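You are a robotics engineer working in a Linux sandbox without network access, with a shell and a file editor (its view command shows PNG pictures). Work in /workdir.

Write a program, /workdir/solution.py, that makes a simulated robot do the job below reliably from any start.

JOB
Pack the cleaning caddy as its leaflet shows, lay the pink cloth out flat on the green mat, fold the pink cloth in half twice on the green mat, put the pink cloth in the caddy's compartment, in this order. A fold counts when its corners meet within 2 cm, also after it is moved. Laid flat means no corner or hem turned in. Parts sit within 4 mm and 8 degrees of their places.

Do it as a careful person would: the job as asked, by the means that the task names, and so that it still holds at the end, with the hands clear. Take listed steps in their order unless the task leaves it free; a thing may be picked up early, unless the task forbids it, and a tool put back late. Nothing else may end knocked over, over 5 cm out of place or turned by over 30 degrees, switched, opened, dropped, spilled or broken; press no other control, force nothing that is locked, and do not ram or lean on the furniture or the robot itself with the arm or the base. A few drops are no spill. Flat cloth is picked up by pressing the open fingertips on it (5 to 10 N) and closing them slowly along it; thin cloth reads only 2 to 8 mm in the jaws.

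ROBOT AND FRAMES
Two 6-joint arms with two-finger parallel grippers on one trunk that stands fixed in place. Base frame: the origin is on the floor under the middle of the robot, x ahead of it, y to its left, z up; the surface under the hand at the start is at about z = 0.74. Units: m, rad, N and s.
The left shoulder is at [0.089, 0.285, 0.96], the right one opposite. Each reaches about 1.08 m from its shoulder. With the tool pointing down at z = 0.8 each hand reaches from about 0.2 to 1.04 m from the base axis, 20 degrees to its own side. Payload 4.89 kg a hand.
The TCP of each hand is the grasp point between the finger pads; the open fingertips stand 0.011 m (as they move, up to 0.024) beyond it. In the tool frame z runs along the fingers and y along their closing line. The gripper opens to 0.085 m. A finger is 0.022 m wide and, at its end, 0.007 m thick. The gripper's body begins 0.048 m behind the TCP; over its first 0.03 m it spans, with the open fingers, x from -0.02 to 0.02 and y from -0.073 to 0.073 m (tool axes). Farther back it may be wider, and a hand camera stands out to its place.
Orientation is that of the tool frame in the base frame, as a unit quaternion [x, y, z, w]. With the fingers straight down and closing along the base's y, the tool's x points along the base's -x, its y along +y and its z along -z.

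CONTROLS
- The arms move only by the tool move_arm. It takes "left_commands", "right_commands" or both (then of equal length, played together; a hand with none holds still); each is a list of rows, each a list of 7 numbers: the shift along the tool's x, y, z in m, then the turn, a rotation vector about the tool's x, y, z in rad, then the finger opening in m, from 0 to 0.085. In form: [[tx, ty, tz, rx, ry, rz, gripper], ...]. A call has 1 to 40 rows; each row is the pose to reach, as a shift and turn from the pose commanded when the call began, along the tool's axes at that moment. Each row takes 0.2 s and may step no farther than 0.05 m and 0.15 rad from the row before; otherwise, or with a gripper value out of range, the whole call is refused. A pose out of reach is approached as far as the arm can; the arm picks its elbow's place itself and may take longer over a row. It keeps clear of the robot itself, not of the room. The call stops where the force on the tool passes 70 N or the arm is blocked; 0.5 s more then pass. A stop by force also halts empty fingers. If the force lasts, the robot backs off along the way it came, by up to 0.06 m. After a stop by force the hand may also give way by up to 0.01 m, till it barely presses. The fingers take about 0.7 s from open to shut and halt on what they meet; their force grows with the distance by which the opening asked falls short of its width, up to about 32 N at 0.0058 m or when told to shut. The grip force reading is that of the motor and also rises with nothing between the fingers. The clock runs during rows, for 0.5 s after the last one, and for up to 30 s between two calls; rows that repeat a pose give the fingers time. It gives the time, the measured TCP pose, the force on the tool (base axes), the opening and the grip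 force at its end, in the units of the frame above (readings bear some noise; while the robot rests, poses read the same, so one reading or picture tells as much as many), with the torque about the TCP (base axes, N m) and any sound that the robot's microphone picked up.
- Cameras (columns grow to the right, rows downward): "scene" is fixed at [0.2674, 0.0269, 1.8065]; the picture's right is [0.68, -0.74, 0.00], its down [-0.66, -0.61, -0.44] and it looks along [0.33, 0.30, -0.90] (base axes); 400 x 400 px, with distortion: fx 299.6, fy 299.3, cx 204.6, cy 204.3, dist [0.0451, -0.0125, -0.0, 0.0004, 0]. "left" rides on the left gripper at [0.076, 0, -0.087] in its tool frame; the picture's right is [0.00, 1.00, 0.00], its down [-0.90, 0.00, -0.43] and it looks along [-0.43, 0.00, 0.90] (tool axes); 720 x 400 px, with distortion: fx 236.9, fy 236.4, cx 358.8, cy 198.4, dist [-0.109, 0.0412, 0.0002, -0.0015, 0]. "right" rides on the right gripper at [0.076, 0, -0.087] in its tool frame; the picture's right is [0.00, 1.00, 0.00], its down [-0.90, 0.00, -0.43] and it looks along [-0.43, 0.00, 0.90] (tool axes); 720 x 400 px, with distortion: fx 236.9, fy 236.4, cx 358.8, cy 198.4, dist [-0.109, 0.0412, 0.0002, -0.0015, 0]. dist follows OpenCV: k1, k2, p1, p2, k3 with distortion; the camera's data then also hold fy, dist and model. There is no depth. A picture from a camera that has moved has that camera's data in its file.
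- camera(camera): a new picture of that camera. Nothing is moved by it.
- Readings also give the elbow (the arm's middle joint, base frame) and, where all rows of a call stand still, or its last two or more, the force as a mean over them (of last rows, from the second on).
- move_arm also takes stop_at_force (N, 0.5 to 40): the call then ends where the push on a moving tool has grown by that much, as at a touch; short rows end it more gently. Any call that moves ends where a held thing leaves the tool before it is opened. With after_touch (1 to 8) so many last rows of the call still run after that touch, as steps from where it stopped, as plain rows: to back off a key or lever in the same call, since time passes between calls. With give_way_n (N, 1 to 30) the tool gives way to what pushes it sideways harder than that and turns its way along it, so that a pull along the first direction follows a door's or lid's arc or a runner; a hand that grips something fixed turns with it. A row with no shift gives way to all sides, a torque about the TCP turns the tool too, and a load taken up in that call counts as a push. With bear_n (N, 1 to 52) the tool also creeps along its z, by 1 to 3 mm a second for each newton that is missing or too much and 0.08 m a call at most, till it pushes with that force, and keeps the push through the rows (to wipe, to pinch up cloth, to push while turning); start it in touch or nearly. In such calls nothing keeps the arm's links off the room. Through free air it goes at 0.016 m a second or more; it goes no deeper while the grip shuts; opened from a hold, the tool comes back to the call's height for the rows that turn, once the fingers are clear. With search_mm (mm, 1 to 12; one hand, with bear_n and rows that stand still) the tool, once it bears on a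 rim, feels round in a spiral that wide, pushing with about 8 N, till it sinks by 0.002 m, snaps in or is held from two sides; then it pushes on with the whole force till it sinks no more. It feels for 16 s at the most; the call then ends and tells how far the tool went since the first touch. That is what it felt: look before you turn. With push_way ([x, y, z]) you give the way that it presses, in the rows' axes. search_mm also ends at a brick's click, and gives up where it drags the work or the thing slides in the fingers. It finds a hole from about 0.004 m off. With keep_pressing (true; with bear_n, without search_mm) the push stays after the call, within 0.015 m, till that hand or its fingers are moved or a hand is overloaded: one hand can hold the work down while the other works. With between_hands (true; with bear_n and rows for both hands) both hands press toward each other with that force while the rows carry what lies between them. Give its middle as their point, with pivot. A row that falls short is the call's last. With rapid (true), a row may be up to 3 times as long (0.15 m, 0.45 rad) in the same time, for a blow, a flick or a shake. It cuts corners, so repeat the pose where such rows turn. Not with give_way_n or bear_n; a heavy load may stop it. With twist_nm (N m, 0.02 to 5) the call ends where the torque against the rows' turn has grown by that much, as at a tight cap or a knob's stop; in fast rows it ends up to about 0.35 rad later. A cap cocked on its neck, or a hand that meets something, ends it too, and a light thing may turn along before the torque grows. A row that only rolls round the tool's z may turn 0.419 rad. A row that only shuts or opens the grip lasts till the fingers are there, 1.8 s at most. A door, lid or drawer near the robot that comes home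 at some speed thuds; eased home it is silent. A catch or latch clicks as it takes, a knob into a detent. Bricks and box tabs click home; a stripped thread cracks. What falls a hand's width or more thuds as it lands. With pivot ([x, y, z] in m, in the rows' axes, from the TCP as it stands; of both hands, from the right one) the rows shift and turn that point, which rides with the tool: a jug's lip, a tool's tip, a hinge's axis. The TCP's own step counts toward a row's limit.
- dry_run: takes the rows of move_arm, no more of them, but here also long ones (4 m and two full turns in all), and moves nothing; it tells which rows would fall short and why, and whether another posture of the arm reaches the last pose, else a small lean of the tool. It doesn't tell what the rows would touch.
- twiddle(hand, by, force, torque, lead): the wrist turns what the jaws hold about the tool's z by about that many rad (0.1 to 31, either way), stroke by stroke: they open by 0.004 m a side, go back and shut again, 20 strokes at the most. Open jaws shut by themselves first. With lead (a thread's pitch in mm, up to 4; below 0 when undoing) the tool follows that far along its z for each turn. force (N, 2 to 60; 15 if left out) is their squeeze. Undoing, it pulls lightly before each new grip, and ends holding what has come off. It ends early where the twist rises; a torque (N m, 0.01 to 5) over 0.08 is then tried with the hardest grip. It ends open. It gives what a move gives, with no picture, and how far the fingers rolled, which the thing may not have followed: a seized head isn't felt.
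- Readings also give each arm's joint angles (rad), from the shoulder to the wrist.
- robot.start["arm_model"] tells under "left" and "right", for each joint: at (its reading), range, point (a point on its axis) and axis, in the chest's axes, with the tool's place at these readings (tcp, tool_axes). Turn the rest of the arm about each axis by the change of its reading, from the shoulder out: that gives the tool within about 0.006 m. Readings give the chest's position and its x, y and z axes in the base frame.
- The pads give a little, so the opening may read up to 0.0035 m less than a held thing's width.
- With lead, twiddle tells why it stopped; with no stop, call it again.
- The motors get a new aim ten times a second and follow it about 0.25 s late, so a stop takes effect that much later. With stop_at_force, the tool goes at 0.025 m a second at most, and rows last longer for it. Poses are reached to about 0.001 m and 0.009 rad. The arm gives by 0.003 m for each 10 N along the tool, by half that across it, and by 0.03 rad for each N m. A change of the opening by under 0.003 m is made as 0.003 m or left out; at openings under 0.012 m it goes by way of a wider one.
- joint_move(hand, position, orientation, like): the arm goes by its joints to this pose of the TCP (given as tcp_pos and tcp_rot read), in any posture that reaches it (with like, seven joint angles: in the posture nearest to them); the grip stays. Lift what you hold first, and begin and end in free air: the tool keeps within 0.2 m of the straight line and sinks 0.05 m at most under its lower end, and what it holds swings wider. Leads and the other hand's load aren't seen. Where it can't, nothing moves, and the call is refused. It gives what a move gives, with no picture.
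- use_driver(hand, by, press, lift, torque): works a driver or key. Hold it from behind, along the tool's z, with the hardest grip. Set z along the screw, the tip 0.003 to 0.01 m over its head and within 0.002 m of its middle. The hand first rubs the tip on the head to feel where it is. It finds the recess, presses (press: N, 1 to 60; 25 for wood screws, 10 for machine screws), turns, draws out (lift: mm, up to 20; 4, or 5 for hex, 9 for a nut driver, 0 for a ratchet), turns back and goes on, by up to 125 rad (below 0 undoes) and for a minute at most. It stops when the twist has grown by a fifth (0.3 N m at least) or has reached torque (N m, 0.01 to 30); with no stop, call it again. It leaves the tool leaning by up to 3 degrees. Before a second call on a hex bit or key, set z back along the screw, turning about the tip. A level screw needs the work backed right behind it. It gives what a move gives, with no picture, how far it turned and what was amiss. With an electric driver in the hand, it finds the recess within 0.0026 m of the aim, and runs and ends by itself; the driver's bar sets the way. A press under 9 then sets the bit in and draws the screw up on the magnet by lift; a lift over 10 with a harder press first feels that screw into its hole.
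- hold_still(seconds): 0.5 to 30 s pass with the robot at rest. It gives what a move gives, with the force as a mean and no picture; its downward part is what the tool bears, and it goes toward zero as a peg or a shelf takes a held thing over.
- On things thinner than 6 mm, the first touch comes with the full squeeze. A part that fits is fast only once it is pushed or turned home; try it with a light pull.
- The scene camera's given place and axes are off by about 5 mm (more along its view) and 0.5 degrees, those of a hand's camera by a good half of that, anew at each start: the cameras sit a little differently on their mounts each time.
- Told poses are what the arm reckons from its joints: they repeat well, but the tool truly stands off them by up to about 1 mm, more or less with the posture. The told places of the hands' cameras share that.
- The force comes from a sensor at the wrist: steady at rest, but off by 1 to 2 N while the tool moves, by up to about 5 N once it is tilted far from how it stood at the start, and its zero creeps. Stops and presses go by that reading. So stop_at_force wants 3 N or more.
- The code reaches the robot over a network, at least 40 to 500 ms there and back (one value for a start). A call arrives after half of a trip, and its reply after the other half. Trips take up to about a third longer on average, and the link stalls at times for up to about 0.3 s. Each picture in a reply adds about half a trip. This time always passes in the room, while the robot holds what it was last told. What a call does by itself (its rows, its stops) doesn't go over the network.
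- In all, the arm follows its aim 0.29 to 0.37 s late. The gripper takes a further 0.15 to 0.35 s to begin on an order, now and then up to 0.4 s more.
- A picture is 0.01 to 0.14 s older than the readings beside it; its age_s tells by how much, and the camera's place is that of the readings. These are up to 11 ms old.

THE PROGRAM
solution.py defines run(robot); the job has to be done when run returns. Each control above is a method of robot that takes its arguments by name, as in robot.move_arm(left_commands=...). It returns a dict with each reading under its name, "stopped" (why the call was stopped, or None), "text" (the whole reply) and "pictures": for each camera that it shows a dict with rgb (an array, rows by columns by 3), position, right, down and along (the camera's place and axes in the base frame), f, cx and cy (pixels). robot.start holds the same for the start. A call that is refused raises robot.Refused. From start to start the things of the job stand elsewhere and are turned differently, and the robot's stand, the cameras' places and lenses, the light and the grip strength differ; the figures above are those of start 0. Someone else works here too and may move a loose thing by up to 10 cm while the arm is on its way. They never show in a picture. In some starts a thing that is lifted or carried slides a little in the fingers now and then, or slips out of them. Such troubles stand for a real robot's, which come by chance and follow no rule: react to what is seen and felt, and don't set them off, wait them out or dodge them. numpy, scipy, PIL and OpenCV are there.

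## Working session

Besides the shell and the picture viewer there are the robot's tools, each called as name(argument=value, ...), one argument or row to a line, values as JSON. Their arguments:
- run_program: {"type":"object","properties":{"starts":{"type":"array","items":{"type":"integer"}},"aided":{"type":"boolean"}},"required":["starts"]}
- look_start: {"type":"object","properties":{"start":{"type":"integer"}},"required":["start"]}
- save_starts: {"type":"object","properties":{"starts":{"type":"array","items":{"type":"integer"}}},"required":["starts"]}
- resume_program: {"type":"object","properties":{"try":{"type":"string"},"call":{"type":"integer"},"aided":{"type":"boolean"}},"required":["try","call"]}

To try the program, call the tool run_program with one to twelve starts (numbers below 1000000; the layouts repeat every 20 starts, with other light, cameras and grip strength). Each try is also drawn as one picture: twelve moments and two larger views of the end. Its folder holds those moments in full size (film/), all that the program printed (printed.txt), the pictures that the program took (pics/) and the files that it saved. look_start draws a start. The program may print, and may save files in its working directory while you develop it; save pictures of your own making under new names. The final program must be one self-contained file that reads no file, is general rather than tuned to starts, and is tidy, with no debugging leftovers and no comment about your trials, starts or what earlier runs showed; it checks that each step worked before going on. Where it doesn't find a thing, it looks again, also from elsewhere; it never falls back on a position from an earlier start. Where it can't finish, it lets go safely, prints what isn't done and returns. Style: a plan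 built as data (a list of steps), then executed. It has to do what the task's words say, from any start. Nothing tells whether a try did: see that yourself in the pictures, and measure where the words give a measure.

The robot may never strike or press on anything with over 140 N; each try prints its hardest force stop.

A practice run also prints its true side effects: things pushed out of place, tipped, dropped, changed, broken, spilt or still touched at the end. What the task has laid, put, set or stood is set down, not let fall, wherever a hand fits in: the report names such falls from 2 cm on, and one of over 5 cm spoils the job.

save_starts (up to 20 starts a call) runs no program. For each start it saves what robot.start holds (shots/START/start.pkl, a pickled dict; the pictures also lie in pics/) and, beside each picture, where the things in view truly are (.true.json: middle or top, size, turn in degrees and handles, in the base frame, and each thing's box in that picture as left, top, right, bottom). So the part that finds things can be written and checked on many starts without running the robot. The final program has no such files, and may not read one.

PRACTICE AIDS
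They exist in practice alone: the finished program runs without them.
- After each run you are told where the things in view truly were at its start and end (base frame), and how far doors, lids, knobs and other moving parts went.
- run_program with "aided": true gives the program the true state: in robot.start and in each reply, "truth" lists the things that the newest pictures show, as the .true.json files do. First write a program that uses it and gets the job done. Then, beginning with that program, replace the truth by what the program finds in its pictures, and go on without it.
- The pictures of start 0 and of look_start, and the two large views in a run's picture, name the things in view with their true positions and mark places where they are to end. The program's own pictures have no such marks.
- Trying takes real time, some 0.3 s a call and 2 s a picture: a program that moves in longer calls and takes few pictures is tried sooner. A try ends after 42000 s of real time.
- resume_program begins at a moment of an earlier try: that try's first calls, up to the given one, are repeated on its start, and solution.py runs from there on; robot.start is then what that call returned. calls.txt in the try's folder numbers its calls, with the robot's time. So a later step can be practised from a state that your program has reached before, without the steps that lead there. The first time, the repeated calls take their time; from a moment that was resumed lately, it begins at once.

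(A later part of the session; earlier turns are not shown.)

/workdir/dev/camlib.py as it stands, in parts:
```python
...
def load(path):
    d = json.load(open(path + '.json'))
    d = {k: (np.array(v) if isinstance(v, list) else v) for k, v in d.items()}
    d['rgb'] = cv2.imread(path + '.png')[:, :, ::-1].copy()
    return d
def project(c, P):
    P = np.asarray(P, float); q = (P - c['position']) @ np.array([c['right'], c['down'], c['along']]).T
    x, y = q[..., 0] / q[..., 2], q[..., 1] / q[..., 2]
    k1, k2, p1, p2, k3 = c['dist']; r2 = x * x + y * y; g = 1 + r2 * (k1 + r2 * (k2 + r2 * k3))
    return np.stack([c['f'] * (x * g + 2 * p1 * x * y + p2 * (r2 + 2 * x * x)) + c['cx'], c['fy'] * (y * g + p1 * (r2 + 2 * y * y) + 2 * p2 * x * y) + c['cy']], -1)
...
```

View /workdir/my/a.png

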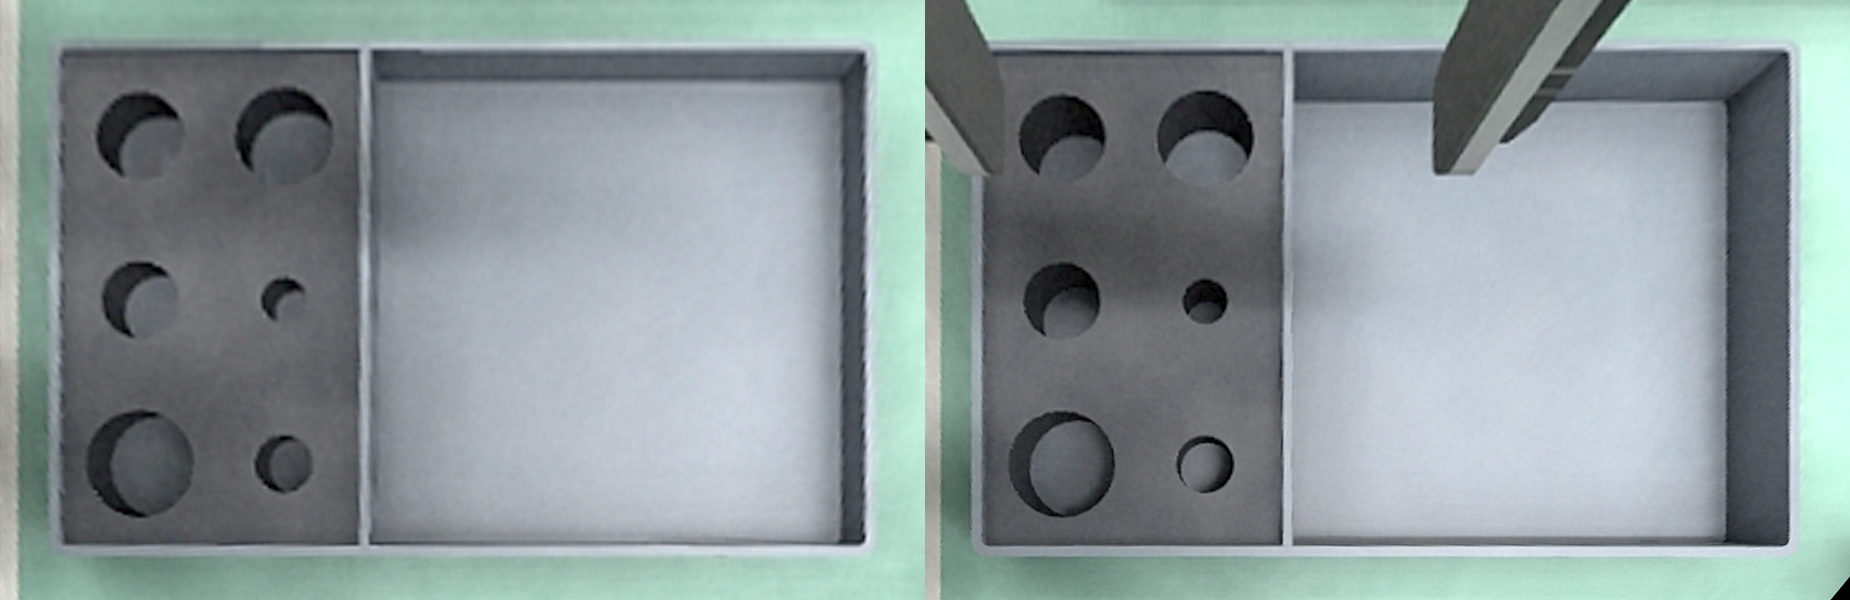

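```bash
cd /workdir; cat > dev/truth.py <<'EOF'
import json
def truth(s):
    T={}
    for c in ['scene','left','right']:
        for t in json.load(open(f'/workdir/shots/{s}/pics/000_{c}.true.json'))['things']:
            T[t['name']]=t
    return T
EOF
python3 -c "
import sys; sys.path.insert(0,'dev')
from truth import truth
import numpy as np
for s in range(20):
    T=truth(s); o=np.array(T['caddy\'s compartment']['top'][:2])-[0.71,0.373]
    print(s,o.round(2),' '.join('%s(%.3f,%.3f)'%(n[:4],*(np.array(T[n]['centre'][:2])-o)) if n in T else '-' for n in ['alcohol bottle','contact cleaner can','swab tube','grease pot','solder tube','pink cloth','leaflet']), T['leaflet']['yaw'] if 'leaflet' in T else '')
"
cat > solution.py <<'EOF'
import numpy as np, cv2, time
from scipy.spatial.transform import Rotation as Rot

def down(yaw=0.0, pitch=0.0):
    return Rot.from_euler('z', yaw) * Rot.from_euler('y', -pitch) * Rot.from_quat([0, 1, 0, 0])

class Arm:
    def __init__(s, robot):
        s.r = robot; s.last = robot.start
        s.grip = {'left': .085, 'right': .085}
    def pose(s, h):
        return np.array(s.last[h + '_tcp_pos']), Rot.from_quat(s.last[h + '_tcp_rot'])
    def go(s, h, p, R, g=None, step=0.04, **kw):
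        if g is not None: s.grip[h] = g
        p0, R0 = s.pose(h)
        d = R0.inv().apply(np.array(p) - p0); w = (R0.inv() * R).as_rotvec()
        n = int(max(1, np.ceil(np.linalg.norm(d) / step), np.ceil(np.linalg.norm(w) / 0.12)))
        rows = [[*(d * (i + 1) / n), *(w * (i + 1) / n), s.grip[h]] for i in range(n)]
        t = time.time()
        s.last = s.r.move_arm(**{h + '_commands': rows}, **kw)
        print('go', h, np.round(p, 3), s.last[h + '_tcp_pos'], s.last[h+'_contact_force'], s.last['stopped'], s.last[h + '_joint angles'], 'real', round(time.time() - t, 2))
        return s.last

def run(robot):
    a = Arm(robot)
    T = {t['name']: t for t in robot.start['truth']}
    o = np.array(T["caddy's compartment"]['top']) - [0.71, 0.373, 0.745]
    print(o)
    a.go('left', o + [0.62, 0.45, 1.02], down(np.pi/2, 1.0), 0.0)
    robot.camera(camera='left')
    a.go('left', o + [0.62, 0.60, 1.02], down(np.pi/2, 1.0))
    r = a.go('left', o + [0.62, 0.72, 1.02], down(np.pi/2, 1.0), step=0.005, stop_at_force=4)
    print(r['text'])
    a.go('left', o + [0.62, 0.45, 1.02], down(np.pi/2, 1.0))
    a.go('left', o + [0.55, 0.3, 1.0], down(0, 0), 0.085)
    a.go('right', o + [0.55, 0.0, 1.02], down(np.pi/2, 1.4))
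    robot.camera(camera='right')
    a.go('left', o + [0.55, 0.3, 1.0], down(np.pi/2, 0), 0.085)
    robot.camera(camera='right')
    a.go('left', o + [0.55, 0.3, 1.0], down(np.pi/2, 0), 0.04)
    a.go('left', o + [0.55, 0.3, 1.0], down(np.pi/2, 0), 0.04)
    robot.camera(camera='right')
    a.go('left', o + [0.55, 0.3, 1.0], down(np.pi/2, 0), 0.0)
    a.go('left', o + [0.55, 0.3, 1.0], down(np.pi/2, 0), 0.0)
    robot.camera(camera='right')
EOF
```

```text
0 [0. 0.] alco(0.468,0.598) cont(0.588,0.187) swab(0.496,0.525) grea(0.545,0.267) sold(0.561,0.494) pink(0.780,0.014) - 
1 [0. 0.] alco(0.556,0.574) cont(0.526,0.287) swab(0.489,0.531) grea(0.519,0.069) sold(0.729,0.187) pink(0.771,-0.018) - 
2 [0. 0.] alco(0.548,0.440) cont(0.542,0.143) swab(0.501,0.555) grea(0.530,0.285) sold(0.477,0.499) pink(0.769,0.061) - 
3 [-0.05 -0.05] alco(0.559,0.224) cont(0.600,0.110) swab(0.542,0.565) grea(0.496,0.163) sold(0.498,0.316) pink(0.685,0.012) - 
4 [0.   0.05] alco(0.559,0.558) cont(0.557,0.164) swab(0.552,0.457) grea(0.470,0.229) sold(0.494,0.344) pink(0.723,0.084) - 
5 [0.1 0.1] alco(0.496,0.482) cont(0.559,0.195) swab(0.530,0.592) grea(0.520,0.324) sold(0.488,0.254) pink(0.733,-0.015) - 
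6 [0.1  0.05] alco(0.492,0.493) cont(0.584,0.173) swab(0.547,0.317) grea(0.671,0.214) sold(0.566,0.534) pink(0.785,0.026) - 
7 [0.05 0.05] alco(0.552,0.597) cont(0.486,0.310) swab(0.472,0.400) grea(0.723,0.167) sold(0.499,0.484) pink(0.766,0.052) - 
8 [0.05 0.05] alco(0.566,0.500) cont(0.531,0.436) swab(0.503,0.551) grea(0.543,0.266) sold(0.522,0.334) pink(0.732,0.085) - 
9 [-0.05  0.1 ] alco(0.535,0.275) cont(0.479,0.365) swab(0.562,0.579) grea(0.542,0.078) sold(0.644,0.129) pink(0.776,-0.012) - 
10 [-0.1  -0.05] alco(0.538,0.191) cont(0.626,0.104) swab(0.503,0.479) grea(0.635,0.174) sold(0.490,0.307) pink(0.704,-0.031) - 
11 [ 0.   -0.05] alco(0.492,0.438) cont(0.512,0.258) swab(0.554,0.584) grea(0.483,0.592) sold(0.534,0.513) pink(0.699,0.067) - 
12 [-0.1  0.1] alco(0.564,0.238) cont(0.713,0.194) swab(0.548,0.443) grea(0.516,0.321) sold(0.494,0.567) pink(0.677,0.036) - 
13 [-0.05  0.  ] alco(0.548,0.172) cont(0.499,0.504) swab(0.506,0.308) grea(0.566,0.241) sold(0.549,0.592) pink(0.650,0.055) leaf(0.963,0.385) -86.0
14 [-0.1  0.1] alco(0.512,0.452) cont(0.481,0.239) swab(0.548,0.298) grea(0.506,0.550) sold(0.568,0.585) pink(0.760,0.027) - 
15 [ 0.   -0.05] alco(0.533,0.454) cont(0.670,0.193) swab(0.490,0.551) grea(0.554,0.286) sold(0.551,0.116) pink(0.740,0.008) - 
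16 [0.05 0.05] alco(0.539,0.585) cont(0.549,0.278) swab(0.498,0.501) grea(0.518,0.181) sold(0.555,0.478) pink(0.754,0.084) - 
17 [-0.05  0.  ] alco(0.564,0.523) cont(0.709,0.212) swab(0.536,0.600) grea(0.542,0.449) sold(0.501,0.533) pink(0.678,0.013) - 
18 [-0.1   0.05] alco(0.507,0.218) cont(0.535,0.109) swab(0.551,0.481) grea(0.537,0.328) sold(0.481,0.452) pink(0.712,-0.003) - 
19 [-0.05 -0.05] alco(0.554,0.470) cont(0.538,0.231) swab(0.510,0.585) grea(0.513,0.327) sold(0.490,0.499) pink(0.705,0.006) - 
```

run_program(
  starts=[0,10],
  aided=true,
)

```text
start 0: the program ran to its end; ended at 31 s after 16 calls; force stops 0; side effects: none; picture: runs/004_start0/film.png
truly, at the start (base frame, m): alcohol bottle middle [0.468, 0.598, 0.789], turned -179.0 degrees; contact cleaner can middle [0.588, 0.187, 0.792], turned 20.0 degrees; swab tube middle [0.496, 0.525, 0.785], turned 4.0 degrees; flux pen middle [0.533, 0.389, 0.799], turned -90.0 degrees; grease pot middle [0.545, 0.267, 0.765], turned 113.0 degrees; solder tube middle [0.561, 0.494, 0.783], turned -114.0 degrees; pink cloth middle [0.78, 0.014, 0.76], its own corners [[0.758, -0.008, 0.741], [0.719, 0.051, 0.759], [0.707, 0.01, 0.761], [0.876, -0.089, 0.741]], 24% lying open; caddy's compartment top [0.71, 0.373, 0.745], turned 90.0 degrees; direction contact pad middle [0.523, -0.25, 0.75], turned -90.0 degrees; cleaning caddy middle [0.71, 0.435, 0.755], turned -90.0 degrees; menu key middle [0.773, -0.215, 0.747], turned -90.0 degrees; direction key middle [0.713, -0.265, 0.747], turned -90.0 degrees; front shell middle [0.613, -0.315, 0.752], turned -90.0 degrees; button contact pad middle [0.523, -0.325, 0.75], turned -90.0 degrees; menu key middle [0.773, -0.265,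 0.747], turned -90.0 degrees
truly, at the end (base frame, m): alcohol bottle middle [0.468, 0.598, 0.789], turned -179.0 degrees; contact cleaner can middle [0.588, 0.187, 0.792], turned 20.0 degrees; swab tube middle [0.496, 0.525, 0.785], turned 4.0 degrees; flux pen middle [0.533, 0.389, 0.799], turned -90.0 degrees; grease pot middle [0.545, 0.267, 0.765], turned 113.0 degrees; solder tube middle [0.561, 0.494, 0.783], turned -114.0 degrees; pink cloth middle [0.78, 0.014, 0.76], its own corners [[0.758, -0.008, 0.741], [0.719, 0.051, 0.759], [0.707, 0.01, 0.761], [0.876, -0.089, 0.741]], 24% lying open; caddy's compartment top [0.71, 0.373, 0.745], turned 90.0 degrees; cleaning caddy middle [0.71, 0.435, 0.755], turned -90.0 degrees; direction contact pad middle [0.523, -0.25, 0.75], turned -90.0 degrees; front shell middle [0.613, -0.315, 0.752], turned -90.0 degrees; leaflet middle [0.958, 0.343, 0.873], turned -90.0 degrees
3, 1.02] [2.5, 0.9, 0.8] None [0.072, 0.323, 0.0, 1.787, 2.0, 2.567, 1.705] real 9.89
go left [0.62 0.6  1.02] [0.6199, 0.6005, 1.0202] [2.2, 1.1, 0.3] None [-0.201, 0.333, 0.0, 1.897, 2.531, 2.539, 1.213] real 4.84
go left [0.62 0.72 1.02] [0.6204, 0.6244, 1.0199] [3.2, -0.6, 0.6] stopped in row 7 (left hand): the force on the tool changed by as much as was asked; the commanded pose now lies on the row's line, as far along as the tool got [-0.243, 0.346, 0.0, 1.899, 2.604, 2.527, 1.141] real 5.39
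clock: 8.5
left_tcp_pos: [0.6204, 0.6244, 1.0199]
left_tcp_rot: [0.621, -0.62, -0.339, -0.339]
left_contact_force: [3.2, -0.6, 0.6]
left_moment: [-0.05, 0.23, 0.3]
left_grip_width: 0.0
left_gripper_force: 16.7
left_joint angles: [-0.243, 0.346, 0.0, 1.899, 2.604, 2.527, 1.141]
left_elbow: [0.201, 0.448, 1.3599]
right_tcp_pos: [0.5606, -0.0114, 1.0177]
right_tcp_rot: [0.0, 1.0, 0.0, 0.0]
right_contact_force: [0.3, -0.2, 0.2]
right_moment: [0.04, 0.03, 0.01]
right_grip_width: 0.0852
right_gripper_force: 0.1
right_joint angles: [0.476, 0.367, 0.0, 1.456, 1.822, 1.571, 0.475]
right_elbow: [0.1921, -0.3441, 1.3572]
left joints allow a turn about the tool's z of: [4.189, -1.92]
chest position: [0.0001, -0.0, 0.9601]
chest axes: [[1.0, 0.0001, 0.0], [-0.0001, 1.0, 0.0], [0.0, 0.0, 1.0]]
stopped in row 7 (left hand): the force on the tool changed by as much as was asked; the commanded pose now lies on the row's line, as far along as the tool got
go left [0.62 0.45 1.02] [0.6191, 0.4498, 1.02] [2.5, 1.5, 0.5] None [0.072, 0.323, 0.0, 1.791, 2.004, 2.569, 1.696] real 4.18
go left [0.55 0.3  1.  ] [0.5507, 0.3001, 1.0001] [0.1, 0.8, -0.4] None [-0.031, 0.049, 0.0, 1.895, 1.948, 1.567, -0.035] real 8.56
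go right [0.55 0.   1.02] [0.5495, 0.0004, 1.0198] [1.0, 1.8, 0.7] None [0.096, 0.478, 0.0, 2.063, 3.035, 0.195, -1.07] real 9.25
go left [0.55 0.3  1.  ] [0.5503, 0.3002, 1.0002] [0.2, 0.4, -0.1] None [-0.028, 0.052, 0.0, 1.888, 1.936, 1.573, 1.546] real 8.73
go left [0.55 0.3  1.  ] [0.5494, 0.2995, 1.0004] [0.3, 0.6, -0.4] None [-0.026, 0.051, 0.0, 1.89, 1.937, 1.573, 1.548] real 3.62
go left [0.55 0.3  1.  ] [0.5504, 0.3001, 0.9994] [-0.3, -0.2, -0.1] None [-0.031, 0.049, 0.0, 1.895, 1.948, 1.566, 1.534] real 1.98
go left [0.55 0.3  1.  ] [0.5503, 0.3001, 1.0004] [-0.6, -0.4, 0.1] None [-0.028, 0.052, 0.0, 1.888, 1.937, 1.573, 1.546] real 3.59
go left [0.55 0.3  1.  ] [0.5499, 0.3001, 0.9998] [0.0, 0.3, -0.5] None [-0.028, 0.045, 0.0, 1.901, 1.955, 1.571, 1.538] real 2.8

start 10: the program ran to its end; ended at 28 s after 16 calls; force stops 0; side effects: none; picture: runs/004_start10/film.png
truly, at the start (base frame, m): alcohol bottle middle [0.438, 0.141, 0.789], turned -151.0 degrees; contact cleaner can middle [0.526, 0.054, 0.792], turned -63.0 degrees; swab tube middle [0.403, 0.429, 0.785], turned -97.0 degrees; flux pen middle [0.433, 0.339, 0.799], turned -90.0 degrees; grease pot middle [0.535, 0.124, 0.765], turned 60.0 degrees; solder tube middle [0.39, 0.257, 0.783], turned -163.0 degrees; pink cloth middle [0.604, -0.081, 0.763], its own corners [[0.604, -0.112, 0.741], [0.526, -0.074, 0.749], [0.594, -0.144, 0.79], [0.744, -0.073, 0.745]], 20% lying open; green mat top [0.698, -0.062, 0.74], turned 90.0 degrees; caddy's compartment top [0.61, 0.323, 0.745], turned 90.0 degrees; cleaning caddy middle [0.61, 0.385, 0.755], turned -90.0 degrees; menu key middle [0.673, -0.265, 0.747], turned -90.0 degrees; direction key middle [0.613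, -0.315, 0.747], turned -90.0 degrees; direction contact pad middle [0.423, -0.3, 0.75], turned -90.0 degrees; menu key middle [0.673, -0.315, 0.747], turned -90.0 degrees; front shell middle [0.513, -0.365, 0.752], turned -90.0 degrees; button contact pad middle [0.423, -0.375, 0.75], turned -90.0 degrees
truly, at the end (base frame, m): alcohol bottle middle [0.438, 0.141, 0.789], turned -151.0 degrees; contact cleaner can middle [0.526, 0.054, 0.792], turned -63.0 degrees; swab tube middle [0.403, 0.429, 0.785], turned -97.0 degrees; flux pen middle [0.433, 0.339, 0.799], turned -90.0 degrees; grease pot middle [0.535, 0.124, 0.765], turned 60.0 degrees; solder tube middle [0.39, 0.257, 0.783], turned -163.0 degrees; pink cloth middle [0.604, -0.081, 0.763], its own corners [[0.604, -0.112, 0.741], [0.526, -0.074, 0.749], [0.594, -0.144, 0.79], [0.744, -0.073, 0.745]], 20% lying open; green mat top [0.698, -0.062, 0.74], turned 90.0 degrees; caddy's compartment top [0.61, 0.323, 0.745], turned 90.0 degrees; cleaning caddy middle [0.61, 0.385, 0.755], turned -90.0 degrees; direction contact pad middle [0.423, -0.3, 0.75], turned -90.0 degrees; menu key middle [0.673, -0.265, 0.747], turned -90.0 degrees; direction key middle [0.613, -0.315, 0.747], turned -90.0 degrees; front shell middle [0.513, -0.365, 0.752], turned -90.0 degrees; menu key middle [0.673, -0.315, 0.747], turned -90.0 degrees
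 [-2.9, -0.2, -2.7] None [0.187, 0.143, 0.0, 1.969, 1.838, 2.543, 1.904] real 10.06
go left [0.52 0.55 1.02] [0.5193, 0.55, 1.0201] [-3.3, -0.9, -2.2] None [-0.133, 0.112, 0.0, 2.157, 2.471, 2.56, 1.328] real 5.72
go left [0.52 0.67 1.02] [0.5196, 0.5739, 1.02] [-2.7, -1.8, -2.6] stopped in row 7 (left hand): the force on the tool changed by as much as was asked; the commanded pose now lies on the row's line, as far along as the tool got [-0.185, 0.124, 0.0, 2.169, 2.574, 2.548, 1.234] real 5.64
clock: 8.0
left_tcp_pos: [0.5196, 0.5739, 1.02]
left_tcp_rot: [-0.619, 0.62, 0.341, 0.34]
left_contact_force: [-2.7, -1.8, -2.6]
left_moment: [0.32, -0.28, -0.37]
left_grip_width: 0.0
left_gripper_force: 34.1
left_joint angles: [-0.185, 0.124, 0.0, 2.169, 2.574, 2.548, 1.234]
left_elbow: [0.113, 0.4228, 1.382]
right_tcp_pos: [0.5441, -0.1333, 0.9914]
right_tcp_rot: [-0.001, 1.0, 0.0, 0.0]
right_contact_force: [0.7, -0.6, 0.6]
right_moment: [0.07, 0.08, 0.0]
right_grip_width: 0.085
right_gripper_force: 0.0
right_joint angles: [0.293, 0.194, 0.0, 1.754, 1.948, 1.571, 0.293]
right_elbow: [0.1361, -0.3899, 1.3769]
left joints allow a turn about the tool's z of: [4.189, -1.745]
chest position: [0.0001, -0.0001, 0.9601]
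chest axes: [[1.0, 0.0, 0.0], [0.0, 1.0, 0.0], [0.0, 0.0, 1.0]]
stopped in row 7 (left hand): the force on the tool changed by as much as was asked; the commanded pose now lies on the row's line, as far along as the tool got
go left [0.52 0.4  1.02] [0.5202, 0.4, 1.0206] [-2.9, 0.1, -2.6] None [0.187, 0.148, 0.0, 1.96, 1.817, 2.543, 1.915] real 4.13
go left [0.45 0.25 1.  ] [0.4501, 0.2503, 1.0006] [0.5, 0.0, -0.8] None [0.089, -0.154, 0.0, 2.084, 1.937, 1.569, 0.087] real 7.77
go right [ 0.45 -0.05  1.02] [0.4499, -0.0496, 1.0198] [-0.3, -0.6, 2.8] None [-0.005, 0.138, 0.0, 2.372, 2.461, 0.166, -1.621] real 10.48
go left [0.45 0.25 1.  ] [0.4504, 0.2504, 0.9998] [0.2, 0.0, -0.2] None [0.087, -0.148, 0.0, 2.08, 1.93, 1.567, 1.66] real 7.11
go left [0.45 0.25 1.  ] [0.4495, 0.2498, 0.9998] [-0.1, -0.1, 0.0] None [0.089, -0.148, 0.0, 2.08, 1.929, 1.569, 1.662] real 3.58
go left [0.45 0.25 1.  ] [0.4495, 0.2498, 0.9998] [-0.1, 0.4, -0.1] None [0.089, -0.148, 0.0, 2.08, 1.929, 1.569, 1.662] real 2.42
go left [0.45 0.25 1.  ] [0.4503, 0.2501, 1.0006] [-0.1, -0.3, -0.5] None [0.094, -0.147, 0.0, 2.077, 1.93, 1.578, 1.665] real 3.55
go left [0.45 0.25 1.  ] [0.4504, 0.2502, 0.9993] [-0.6, 0.1, -0.4] None [0.089, -0.15, 0.0, 2.084, 1.937, 1.571, 1.662] real 2.08
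```

```bash
cd /workdir; ls runs; for d in $(ls -d runs/* | tail -2); do grep -E "^go|^\[|stop" $d/printed.txt; ls $d/pics; done
```

```text
002_start1
003_start0
004_start0
004_start10
[0. 0. 0.]
go left [0.62 0.45 1.02] [0.6196, 0.4493, 1.02] [2.5, 0.9, 0.8] None [0.072, 0.323, 0.0, 1.787, 2.0, 2.567, 1.705] real 9.89
go left [0.62 0.6  1.02] [0.6199, 0.6005, 1.0202] [2.2, 1.1, 0.3] None [-0.201, 0.333, 0.0, 1.897, 2.531, 2.539, 1.213] real 4.84
go left [0.62 0.72 1.02] [0.6204, 0.6244, 1.0199] [3.2, -0.6, 0.6] stopped in row 7 (left hand): the force on the tool changed by as much as was asked; the commanded pose now lies on the row's line, as far along as the tool got [-0.243, 0.346, 0.0, 1.899, 2.604, 2.527, 1.141] real 5.39
stopped in row 7 (left hand): the force on the tool changed by as much as was asked; the commanded pose now lies on the row's line, as far along as the tool got
go left [0.62 0.45 1.02] [0.6191, 0.4498, 1.02] [2.5, 1.5, 0.5] None [0.072, 0.323, 0.0, 1.791, 2.004, 2.569, 1.696] real 4.18
go left [0.55 0.3  1.  ] [0.5507, 0.3001, 1.0001] [0.1, 0.8, -0.4] None [-0.031, 0.049, 0.0, 1.895, 1.948, 1.567, -0.035] real 8.56
go right [0.55 0.   1.02] [0.5495, 0.0004, 1.0198] [1.0, 1.8, 0.7] None [0.096, 0.478, 0.0, 2.063, 3.035, 0.195, -1.07] real 9.25
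go left [0.55 0.3  1.  ] [0.5503, 0.3002, 1.0002] [0.2, 0.4, -0.1] None [-0.028, 0.052, 0.0, 1.888, 1.936, 1.573, 1.546] real 8.73
go left [0.55 0.3  1.  ] [0.5494, 0.2995, 1.0004] [0.3, 0.6, -0.4] None [-0.026, 0.051, 0.0, 1.89, 1.937, 1.573, 1.548] real 3.62
go left [0.55 0.3  1.  ] [0.5504, 0.3001, 0.9994] [-0.3, -0.2, -0.1] None [-0.031, 0.049, 0.0, 1.895, 1.948, 1.566, 1.534] real 1.98
go left [0.55 0.3  1.  ] [0.5503, 0.3001, 1.0004] [-0.6, -0.4, 0.1] None [-0.028, 0.052, 0.0, 1.888, 1.937, 1.573, 1.546] real 3.59
go left [0.55 0.3  1.  ] [0.5499, 0.3001, 0.9998] [0.0, 0.3, -0.5] None [-0.028, 0.045, 0.0, 1.901, 1.955, 1.571, 1.538] real 2.8
000_left.json
000_left.png
000_right.json
000_right.png
000_scene.json
000_scene.png
002_left.json
002_left.png
010_right.json
010_right.png
013_right.json
013_right.png
016_right.json
016_right.png
020_right.json
020_right.png
[-0.1  -0.05  0.  ]
go left [0.52 0.4  1.02] [0.5201, 0.4002, 1.0203] [-2.9, -0.2, -2.7] None [0.187, 0.143, 0.0, 1.969, 1.838, 2.543, 1.904] real 10.06
go left [0.52 0.55 1.02] [0.5193, 0.55, 1.0201] [-3.3, -0.9, -2.2] None [-0.133, 0.112, 0.0, 2.157, 2.471, 2.56, 1.328] real 5.72
go left [0.52 0.67 1.02] [0.5196, 0.5739, 1.02] [-2.7, -1.8, -2.6] stopped in row 7 (left hand): the force on the tool changed by as much as was asked; the commanded pose now lies on the row's line, as far along as the tool got [-0.185, 0.124, 0.0, 2.169, 2.574, 2.548, 1.234] real 5.64
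stopped in row 7 (left hand): the force on the tool changed by as much as was asked; the commanded pose now lies on the row's line, as far along as the tool got
go left [0.52 0.4  1.02] [0.5202, 0.4, 1.0206] [-2.9, 0.1, -2.6] None [0.187, 0.148, 0.0, 1.96, 1.817, 2.543, 1.915] real 4.13
go left [0.45 0.25 1.  ] [0.4501, 0.2503, 1.0006] [0.5, 0.0, -0.8] None [0.089, -0.154, 0.0, 2.084, 1.937, 1.569, 0.087] real 7.77
go right [ 0.45 -0.05  1.02] [0.4499, -0.0496, 1.0198] [-0.3, -0.6, 2.8] None [-0.005, 0.138, 0.0, 2.372, 2.461, 0.166, -1.621] real 10.48
go left [0.45 0.25 1.  ] [0.4504, 0.2504, 0.9998] [0.2, 0.0, -0.2] None [0.087, -0.148, 0.0, 2.08, 1.93, 1.567, 1.66] real 7.11
go left [0.45 0.25 1.  ] [0.4495, 0.2498, 0.9998] [-0.1, -0.1, 0.0] None [0.089, -0.148, 0.0, 2.08, 1.929, 1.569, 1.662] real 3.58
go left [0.45 0.25 1.  ] [0.4495, 0.2498, 0.9998] [-0.1, 0.4, -0.1] None [0.089, -0.148, 0.0, 2.08, 1.929, 1.569, 1.662] real 2.42
go left [0.45 0.25 1.  ] [0.4503, 0.2501, 1.0006] [-0.1, -0.3, -0.5] None [0.094, -0.147, 0.0, 2.077, 1.93, 1.578, 1.665] real 3.55
go left [0.45 0.25 1.  ] [0.4504, 0.2502, 0.9993] [-0.6, 0.1, -0.4] None [0.089, -0.15, 0.0, 2.084, 1.937, 1.571, 1.662] real 2.08
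000_left.json
000_left.png
000_right.json
000_right.png
000_scene.json
000_scene.png
002_left.json
002_left.png
010_right.json
010_right.png
013_right.json
013_right.png
016_right.json
016_right.png
020_right.json
020_right.png
```

```bash
cd /workdir; cat > dev/t2.py <<'EOF'
import sys; sys.path.insert(0,'dev')
from camlib import *
o=[]
for n,ax in [('010_right',0),('013_right',0),('016_right',0),('020_right',0)]:
    c=load('runs/004_start0/pics/'+n)
    res=0.0005
    xs=np.arange(0.43,0.67,res); zs=np.arange(1.22,0.96,-res)
    X,Z=np.meshgrid(xs,zs)
    uv=project(c,np.stack([X,np.full_like(X,0.30),Z],-1)).astype(np.float32)
    im=cv2.remap(c['rgb'],uv[...,0],uv[...,1],cv2.INTER_CUBIC)
    im=np.clip((im/255.)**0.5*300,0,255).astype(np.uint8)
    for x in np.arange(0.43,0.67,0.02): im[:,min(int(round((x-0.43)/res)),im.shape[1]-1)]=(255,255,0) if abs(x-.55)<1e-3 else (0,120,255)
    for z in np.arange(0.98,1.22,0.02): im[int(round((1.22-z)/res))]=(255,255,0) if abs(z-1)<1e-3 else (0,120,255)
    o.append(im); print(c['position'],c['along'])
cv2.imwrite('my/a.png',np.hstack(o)[:,:,::-1])
EOF
python3 dev/t2.py
```

```text
[ 0.551  -0.0983  0.9605] [-0.0028  0.9631  0.2693]
[ 0.5509 -0.0984  0.9605] [-0.0023  0.9633  0.2686]
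[ 0.5509 -0.0983  0.9605] [-0.0023  0.9633  0.2686]
[ 0.5508 -0.0983  0.9605] [-0.0023  0.9633  0.2686]
```

View /workdir/my/a.png

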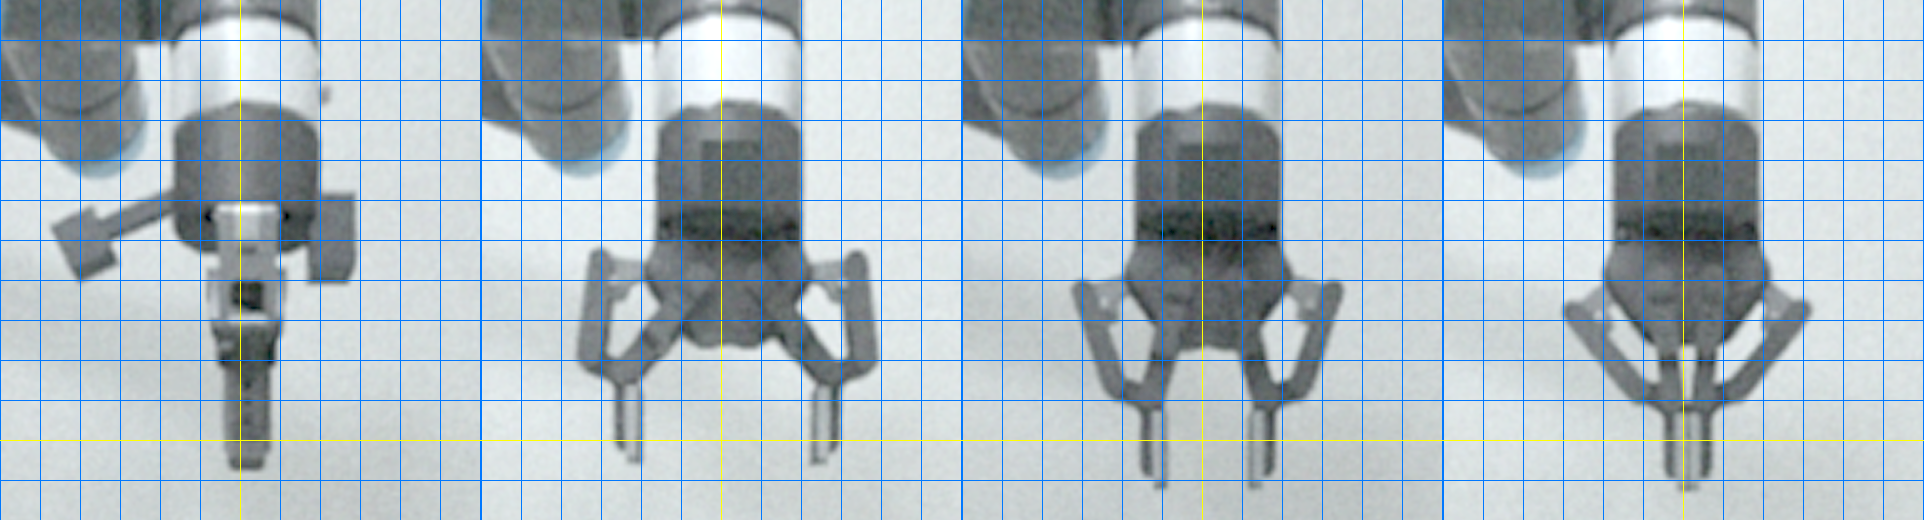

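```bash
cd /workdir; cat > dev/base.py <<'EOF'
import numpy as np, cv2, time
from scipy.spatial.transform import Rotation as Rot

MAT_Z = 0.74

def down(yaw=0.0, pitch=0.0):
    """pitch>0: tool points toward heading yaw (camera below); pitch<0: camera on top"""
    return Rot.from_euler('z', yaw) * Rot.from_euler('y', -pitch) * Rot.from_quat([0, 1, 0, 0])

class Rig:
    def __init__(s, robot):
        s.r = robot; s.last = robot.start
        s.grip = {h: (0.085 if s.last[h + '_grip_width'] > 0.08 else 0.0 if s.last[h + '_gripper_force'] > 10 else s.last[h + '_grip_width']) for h in ('left', 'right')}
        s.truth = robot.start.get('truth')
    def pose(s, h):
        return np.array(s.last[h + '_tcp_pos']), Rot.from_quat(s.last[h + '_tcp_rot'])
    def width(s, h): return s.last[h + '_grip_width']
    def path(s, ways, step=0.04, turn=0.12, hold=0, **kw):
        """ways: hand -> list of (p, R, grip or None)"""
        hands = list(ways); cur = {h: (*s.pose(h), s.grip[h]) for h in hands}; poses = {h: [] for h in hands}
        for k in range(len(ways[hands[0]])):
            n = 1
            for h in hands:
                p, R, g = ways[h][k]; p0, R0, g0 = cur[h]
                n = max(n, int(np.ceil(np.linalg.norm(np.array(p) - p0) / step)), int(np.ceil((R0.inv() * R).magnitude() / turn)))
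            for h in hands:
                p, R, g = ways[h][k]; p0, R0, g0 = cur[h]; g = g0 if g is None else g
                w = (R0.inv() * R).as_rotvec()
                for i in range(1, n + 1):
                    poses[h].append((p0 + (np.array(p) - p0) * i / n, R0 * Rot.from_rotvec(w * i / n), g))
                cur[h] = (np.array(p, float), R, g)
        for h in hands: poses[h] += [poses[h][-1]] * hold; s.grip[h] = cur[h][2]
        N = len(poses[hands[0]]); t = time.time()
        for a in range(0, N, 40):
            cmd = {}
            for h in hands:
                p0, R0 = s.pose(h)
                cmd[h + '_commands'] = [[*R0.inv().apply(p - p0), *(R0.inv() * R).as_rotvec(), float(g)] for p, R, g in poses[h][a:a + 40]]
            s.last = s.r.move_arm(**cmd, **kw)
            if s.last['stopped']: break
        print('t=%.1f' % s.last['clock'], *['%s %s F%s w%.4f' % (h[0], np.round(s.last[h + '_tcp_pos'], 4), s.last[h + '_contact_force'], s.width(h)) for h in hands], (s.last['stopped'] or '')[:90], 'real %.1f' % (time.time() - t))
        return s.last
    def go(s, h, p, R=None, g=None, **kw):
        return s.path({h: [(p, s.pose(h)[1] if R is None else R, g)]}, **kw)
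    def still(s, h, grips, **kw):
        t = time.time()
        s.last = s.r.move_arm(**{h + '_commands': [[0, 0, 0, 0, 0, 0, float(g)] for g in grips]}, **kw); s.grip[h] = grips[-1]
        print('t=%.1f still' % s.last['clock'], '%s %s F%s w%.4f' % (h[0], np.round(s.last[h + '_tcp_pos'], 4), s.last[h + '_contact_force'], s.width(h)), (s.last['stopped'] or '')[:90], 'real %.1f' % (time.time() - t))
        return s.last
    def look(s, cam):
        r = s.r.camera(camera=cam); s.truth = r.get('truth'); return r['pictures'][cam]
    def T(s, name):
        for t in s.truth or []:
            if t['name'] == name: return t
    def cloth(s, cam='scene'):
        s.look(cam); t = s.T('pink cloth'); print('   CLOTH', t and {k: v for k, v in t.items() if k not in ('name', 'box', 'corners')}); return t

def pinch(rig, h, xy, R, opening=0.04, force=7, z=MAT_Z):
    rig.go(h, [xy[0], xy[1], z + 0.06], R, opening)
    rig.go(h, [xy[0], xy[1], z + 0.034], R)
    rig.go(h, [xy[0], xy[1], z + 0.005], R, step=0.004, stop_at_force=4)
    rig.still(h, [opening] * 2 + list(np.linspace(opening, 0, 9)[1:]) + [0, 0], bear_n=force)
EOF
cat > dev/e1.py <<'EOF'
def run(robot):
    rig = Rig(robot)
    o = np.array(rig.T("caddy's compartment")['top']) - [0.71, 0.373, 0.745]
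    c = rig.T('pink cloth'); A = np.array(c['own_corners'][3]); C = np.array(c['centre'])
    d = (C - A)[:2]; d /= np.linalg.norm(d)
    yaw = np.arctan2(-d[1], -d[0])
    R = down(yaw)
    p = A[:2] + d * 0.02
    rig.go('right', [*p, 0.92], R)
    rig.cloth('right')
    pinch(rig, 'right', p, R)
    rig.cloth('right')
    rig.go('right', [*p, 0.85], R, step=0.02)
    rig.cloth('right')
    rig.path({'right': [(o + [0.68, 0.02, 1.22], down(0), None)], 'left': [(o + [0.66, 0.30, 1.08], down(-np.pi / 2, 1.1), None)]})
    rig.cloth('left'); rig.cloth('scene')
    rig.go('right', o + [0.68, 0.02, 1.22], down(1.2)); rig.cloth('left')
    rig.go('right', o + [0.68, 0.02, 1.22], down(-1.2)); rig.cloth('left')
    rig.go('right', o + [0.82, 0.02, 1.16], down(0))
    rig.path({'right': [(o + [0.70, 0.02, 0.98], down(0), None), (o + [0.56, 0.02, 0.82], down(0), None), (o + [0.48, 0.02, 0.775], down(0), None)]}, step=0.025)
    rig.cloth('left')
    rig.still('right', [0.04])
    rig.path({'right': [(o + [0.48, 0.02, 0.85], down(0), None), (o + [0.68, 0.02, 1.0], down(0, -0.44), 0.085)]})
    rig.cloth('right'); rig.cloth('scene')
EOF
cat dev/base.py dev/e1.py > solution.py
```

```text
(no output)
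```

run_program(
  starts=[8],
  aided=true,
)

```text
start 8: the program crashed; ended at 8 s after 6 calls; force stops 0; side effects: none; picture: runs/005_start8/film.png
truly, at the start (base frame, m): alcohol bottle middle [0.616, 0.55, 0.789], turned -111.0 degrees; contact cleaner can middle [0.581, 0.486, 0.792], turned -78.0 degrees; swab tube middle [0.553, 0.601, 0.785], turned 54.0 degrees; flux pen middle [0.583, 0.439, 0.799], turned -90.0 degrees; grease pot middle [0.593, 0.316, 0.765], turned 77.0 degrees; solder tube middle [0.572, 0.384, 0.783], turned -136.0 degrees; pink cloth middle [0.782, 0.135, 0.761], its own corners [[0.77, 0.103, 0.741], [0.706, 0.165, 0.767], [0.747, 0.08, 0.788], [0.889, 0.091, 0.743]], 22% lying open; green mat top [0.848, 0.038, 0.74], turned 90.0 degrees; caddy's compartment top [0.76, 0.423, 0.745], turned 90.0 degrees; direction contact pad middle [0.573, -0.2, 0.75], turned -90.0 degrees; cleaning caddy middle [0.76, 0.485, 0.755], turned -90.0 degrees; front shell middle [0.663, -0.265, 0.752], turned -90.0 degrees; button contact pad middle [0.573, -0.275, 0.75], turned -90.0 degrees; direction key middle [0.763, -0.215, 0.747], turned -90.0 degrees; menu key middle [0.823, -0.165, 0.747], turned -90.0 degrees; menu key middle [0.823, -0.215, 0.747], turned -90.0 degrees
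truly, at the end (base frame, m): alcohol bottle middle [0.616, 0.55, 0.789], turned -111.0 degrees; contact cleaner can middle [0.581, 0.486, 0.792], turned -78.0 degrees; swab tube middle [0.553, 0.601, 0.785], turned 54.0 degrees; flux pen middle [0.583, 0.439, 0.799], turned -90.0 degrees; grease pot middle [0.593, 0.316, 0.765], turned 77.0 degrees; solder tube middle [0.572, 0.384, 0.783], turned -136.0 degrees; pink cloth middle [0.782, 0.135, 0.761], its own corners [[0.77, 0.103, 0.741], [0.706, 0.165, 0.767], [0.747, 0.08, 0.788], [0.889, 0.091, 0.743]], 22% lying open; green mat top [0.848, 0.038, 0.74], turned 90.0 degrees; caddy's compartment top [0.76, 0.423, 0.745], turned 90.0 degrees; menu key middle [0.823, -0.165, 0.747], turned -90.0 degrees; menu key middle [0.823, -0.215, 0.747], turned -90.0 degrees; cleaning caddy middle [0.76, 0.485, 0.755], turned -90.0 degrees; direction key middle [0.763, -0.215, 0.747], turned -90.0 degrees; leaflet middle [0.983, 0.441, 0.873], turned -90.0 degrees; front shell middle [0.663, -0.265, 0.752], turned -90.0 degrees
t=2.4 r [0.8158 0.0669 0.9332] F[-0.3, 0.4, -0.1] w0.0853  real 4.1
   CLOTH {'centre': [0.782, 0.135, 0.761], 'top_z': 0.794, 'own_corners': [[0.77, 0.103, 0.741], [0.706, 0.165, 0.767], [0.747, 0.08, 0.788], [0.889, 0.091, 0.743]], 'lies_open': 0.22}
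t=4.5 r [0.8189 0.069  0.9227] F[-0.1, 0.2, 0.1] w0.0405  real 6.1
t=5.6 r [0.8242 0.0715 0.9017] F[-0.4, 0.3, -0.1] w0.0405  real 2.6
Traceback (most recent call last):
  File "solution.py", line 73, in run
    pinch(rig, 'right', p, R)
    ~~~~~^^^^^^^^^^^^^^^^^^^^
  File "solution.py", line 61, in pinch
    rig.go(h, [xy[0], xy[1], z + 0.005], R, step=0.004, stop_at_force=4)
    ~~~~~~^^^^^^^^^^^^^^^^^^^^^^^^^^^^^^^^^^^^^^^^^^^^^^^^^^^^^^^^^^^^^^
  File "solution.py", line 44, in go
    return s.path({h: [(p, s.pose(h)[1] if R is None else R, g)]}, **kw)
           ~~~~~~^^^^^^^^^^^^^^^^^^^^^^^^^^^^^^^^^^^^^^^^^^^^^^^^^^^^^^^
  File "solution.py", line 39, in path
    s.last = s.r.move_arm(**cmd, **kw)
             ~~~~~~~~~~~~^^^^^^^^^^^^^
Refused: row 1 steps farther than a row can; nothing moved
```

```bash
cd /workdir; cat > dev/mont.py <<'EOF'
import sys,glob,cv2,numpy as np,os
# usage: mont.py rundir [cols] [scale] [first] [last] [filter]
d=sys.argv[1]; cols=int(sys.argv[2]) if len(sys.argv)>2 else 3; sc=float(sys.argv[3]) if len(sys.argv)>3 else 0.9
fs=sorted(f for f in glob.glob(d+'/pics/*.png') if not os.path.basename(f).startswith('000'))
if len(sys.argv)>6: fs=[f for f in fs if sys.argv[6] in os.path.basename(f)]
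if len(sys.argv)>5: fs=fs[int(sys.argv[4]):int(sys.argv[5]) or None]
ims=[]
for f in fs:
    im=cv2.imread(f)
    if 'scene' not in f: im=cv2.rotate(im,cv2.ROTATE_180)
    t=np.zeros((400,720,3),np.uint8); t[:,:im.shape[1]]=im
    cv2.putText(t,os.path.basename(f),(5,390),0,0.7,(0,255,255),2); ims.append(t)
while len(ims)%cols: ims.append(np.zeros_like(ims[0]))
cv2.imwrite('/workdir/my/a.png',cv2.resize(np.vstack([np.hstack(ims[i:i+cols]) for i in range(0,len(ims),cols)]),None,fx=sc,fy=sc,interpolation=cv2.INTER_AREA))
EOF
d=$(ls -d runs/* | tail -1); cat $d/printed.txt; python3 dev/mont.py $d 3 0.85
```

```text
t=2.4 r [0.8158 0.0669 0.9332] F[-0.3, 0.4, -0.1] w0.0853  real 4.1
   CLOTH {'centre': [0.782, 0.135, 0.761], 'top_z': 0.794, 'own_corners': [[0.77, 0.103, 0.741], [0.706, 0.165, 0.767], [0.747, 0.08, 0.788], [0.889, 0.091, 0.743]], 'lies_open': 0.22}
t=4.5 r [0.8189 0.069  0.9227] F[-0.1, 0.2, 0.1] w0.0405  real 6.1
t=5.6 r [0.8242 0.0715 0.9017] F[-0.4, 0.3, -0.1] w0.0405  real 2.6
Traceback (most recent call last):
  File "solution.py", line 73, in run
    pinch(rig, 'right', p, R)
    ~~~~~^^^^^^^^^^^^^^^^^^^^
  File "solution.py", line 61, in pinch
    rig.go(h, [xy[0], xy[1], z + 0.005], R, step=0.004, stop_at_force=4)
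    ~~~~~~^^^^^^^^^^^^^^^^^^^^^^^^^^^^^^^^^^^^^^^^^^^^^^^^^^^^^^^^^^^^^^
  File "solution.py", line 44, in go
    return s.path({h: [(p, s.pose(h)[1] if R is None else R, g)]}, **kw)
           ~~~~~~^^^^^^^^^^^^^^^^^^^^^^^^^^^^^^^^^^^^^^^^^^^^^^^^^^^^^^^
  File "solution.py", line 39, in path
    s.last = s.r.move_arm(**cmd, **kw)
             ~~~~~~~~~~~~^^^^^^^^^^^^^
Refused: row 1 steps farther than a row can; nothing moved
```

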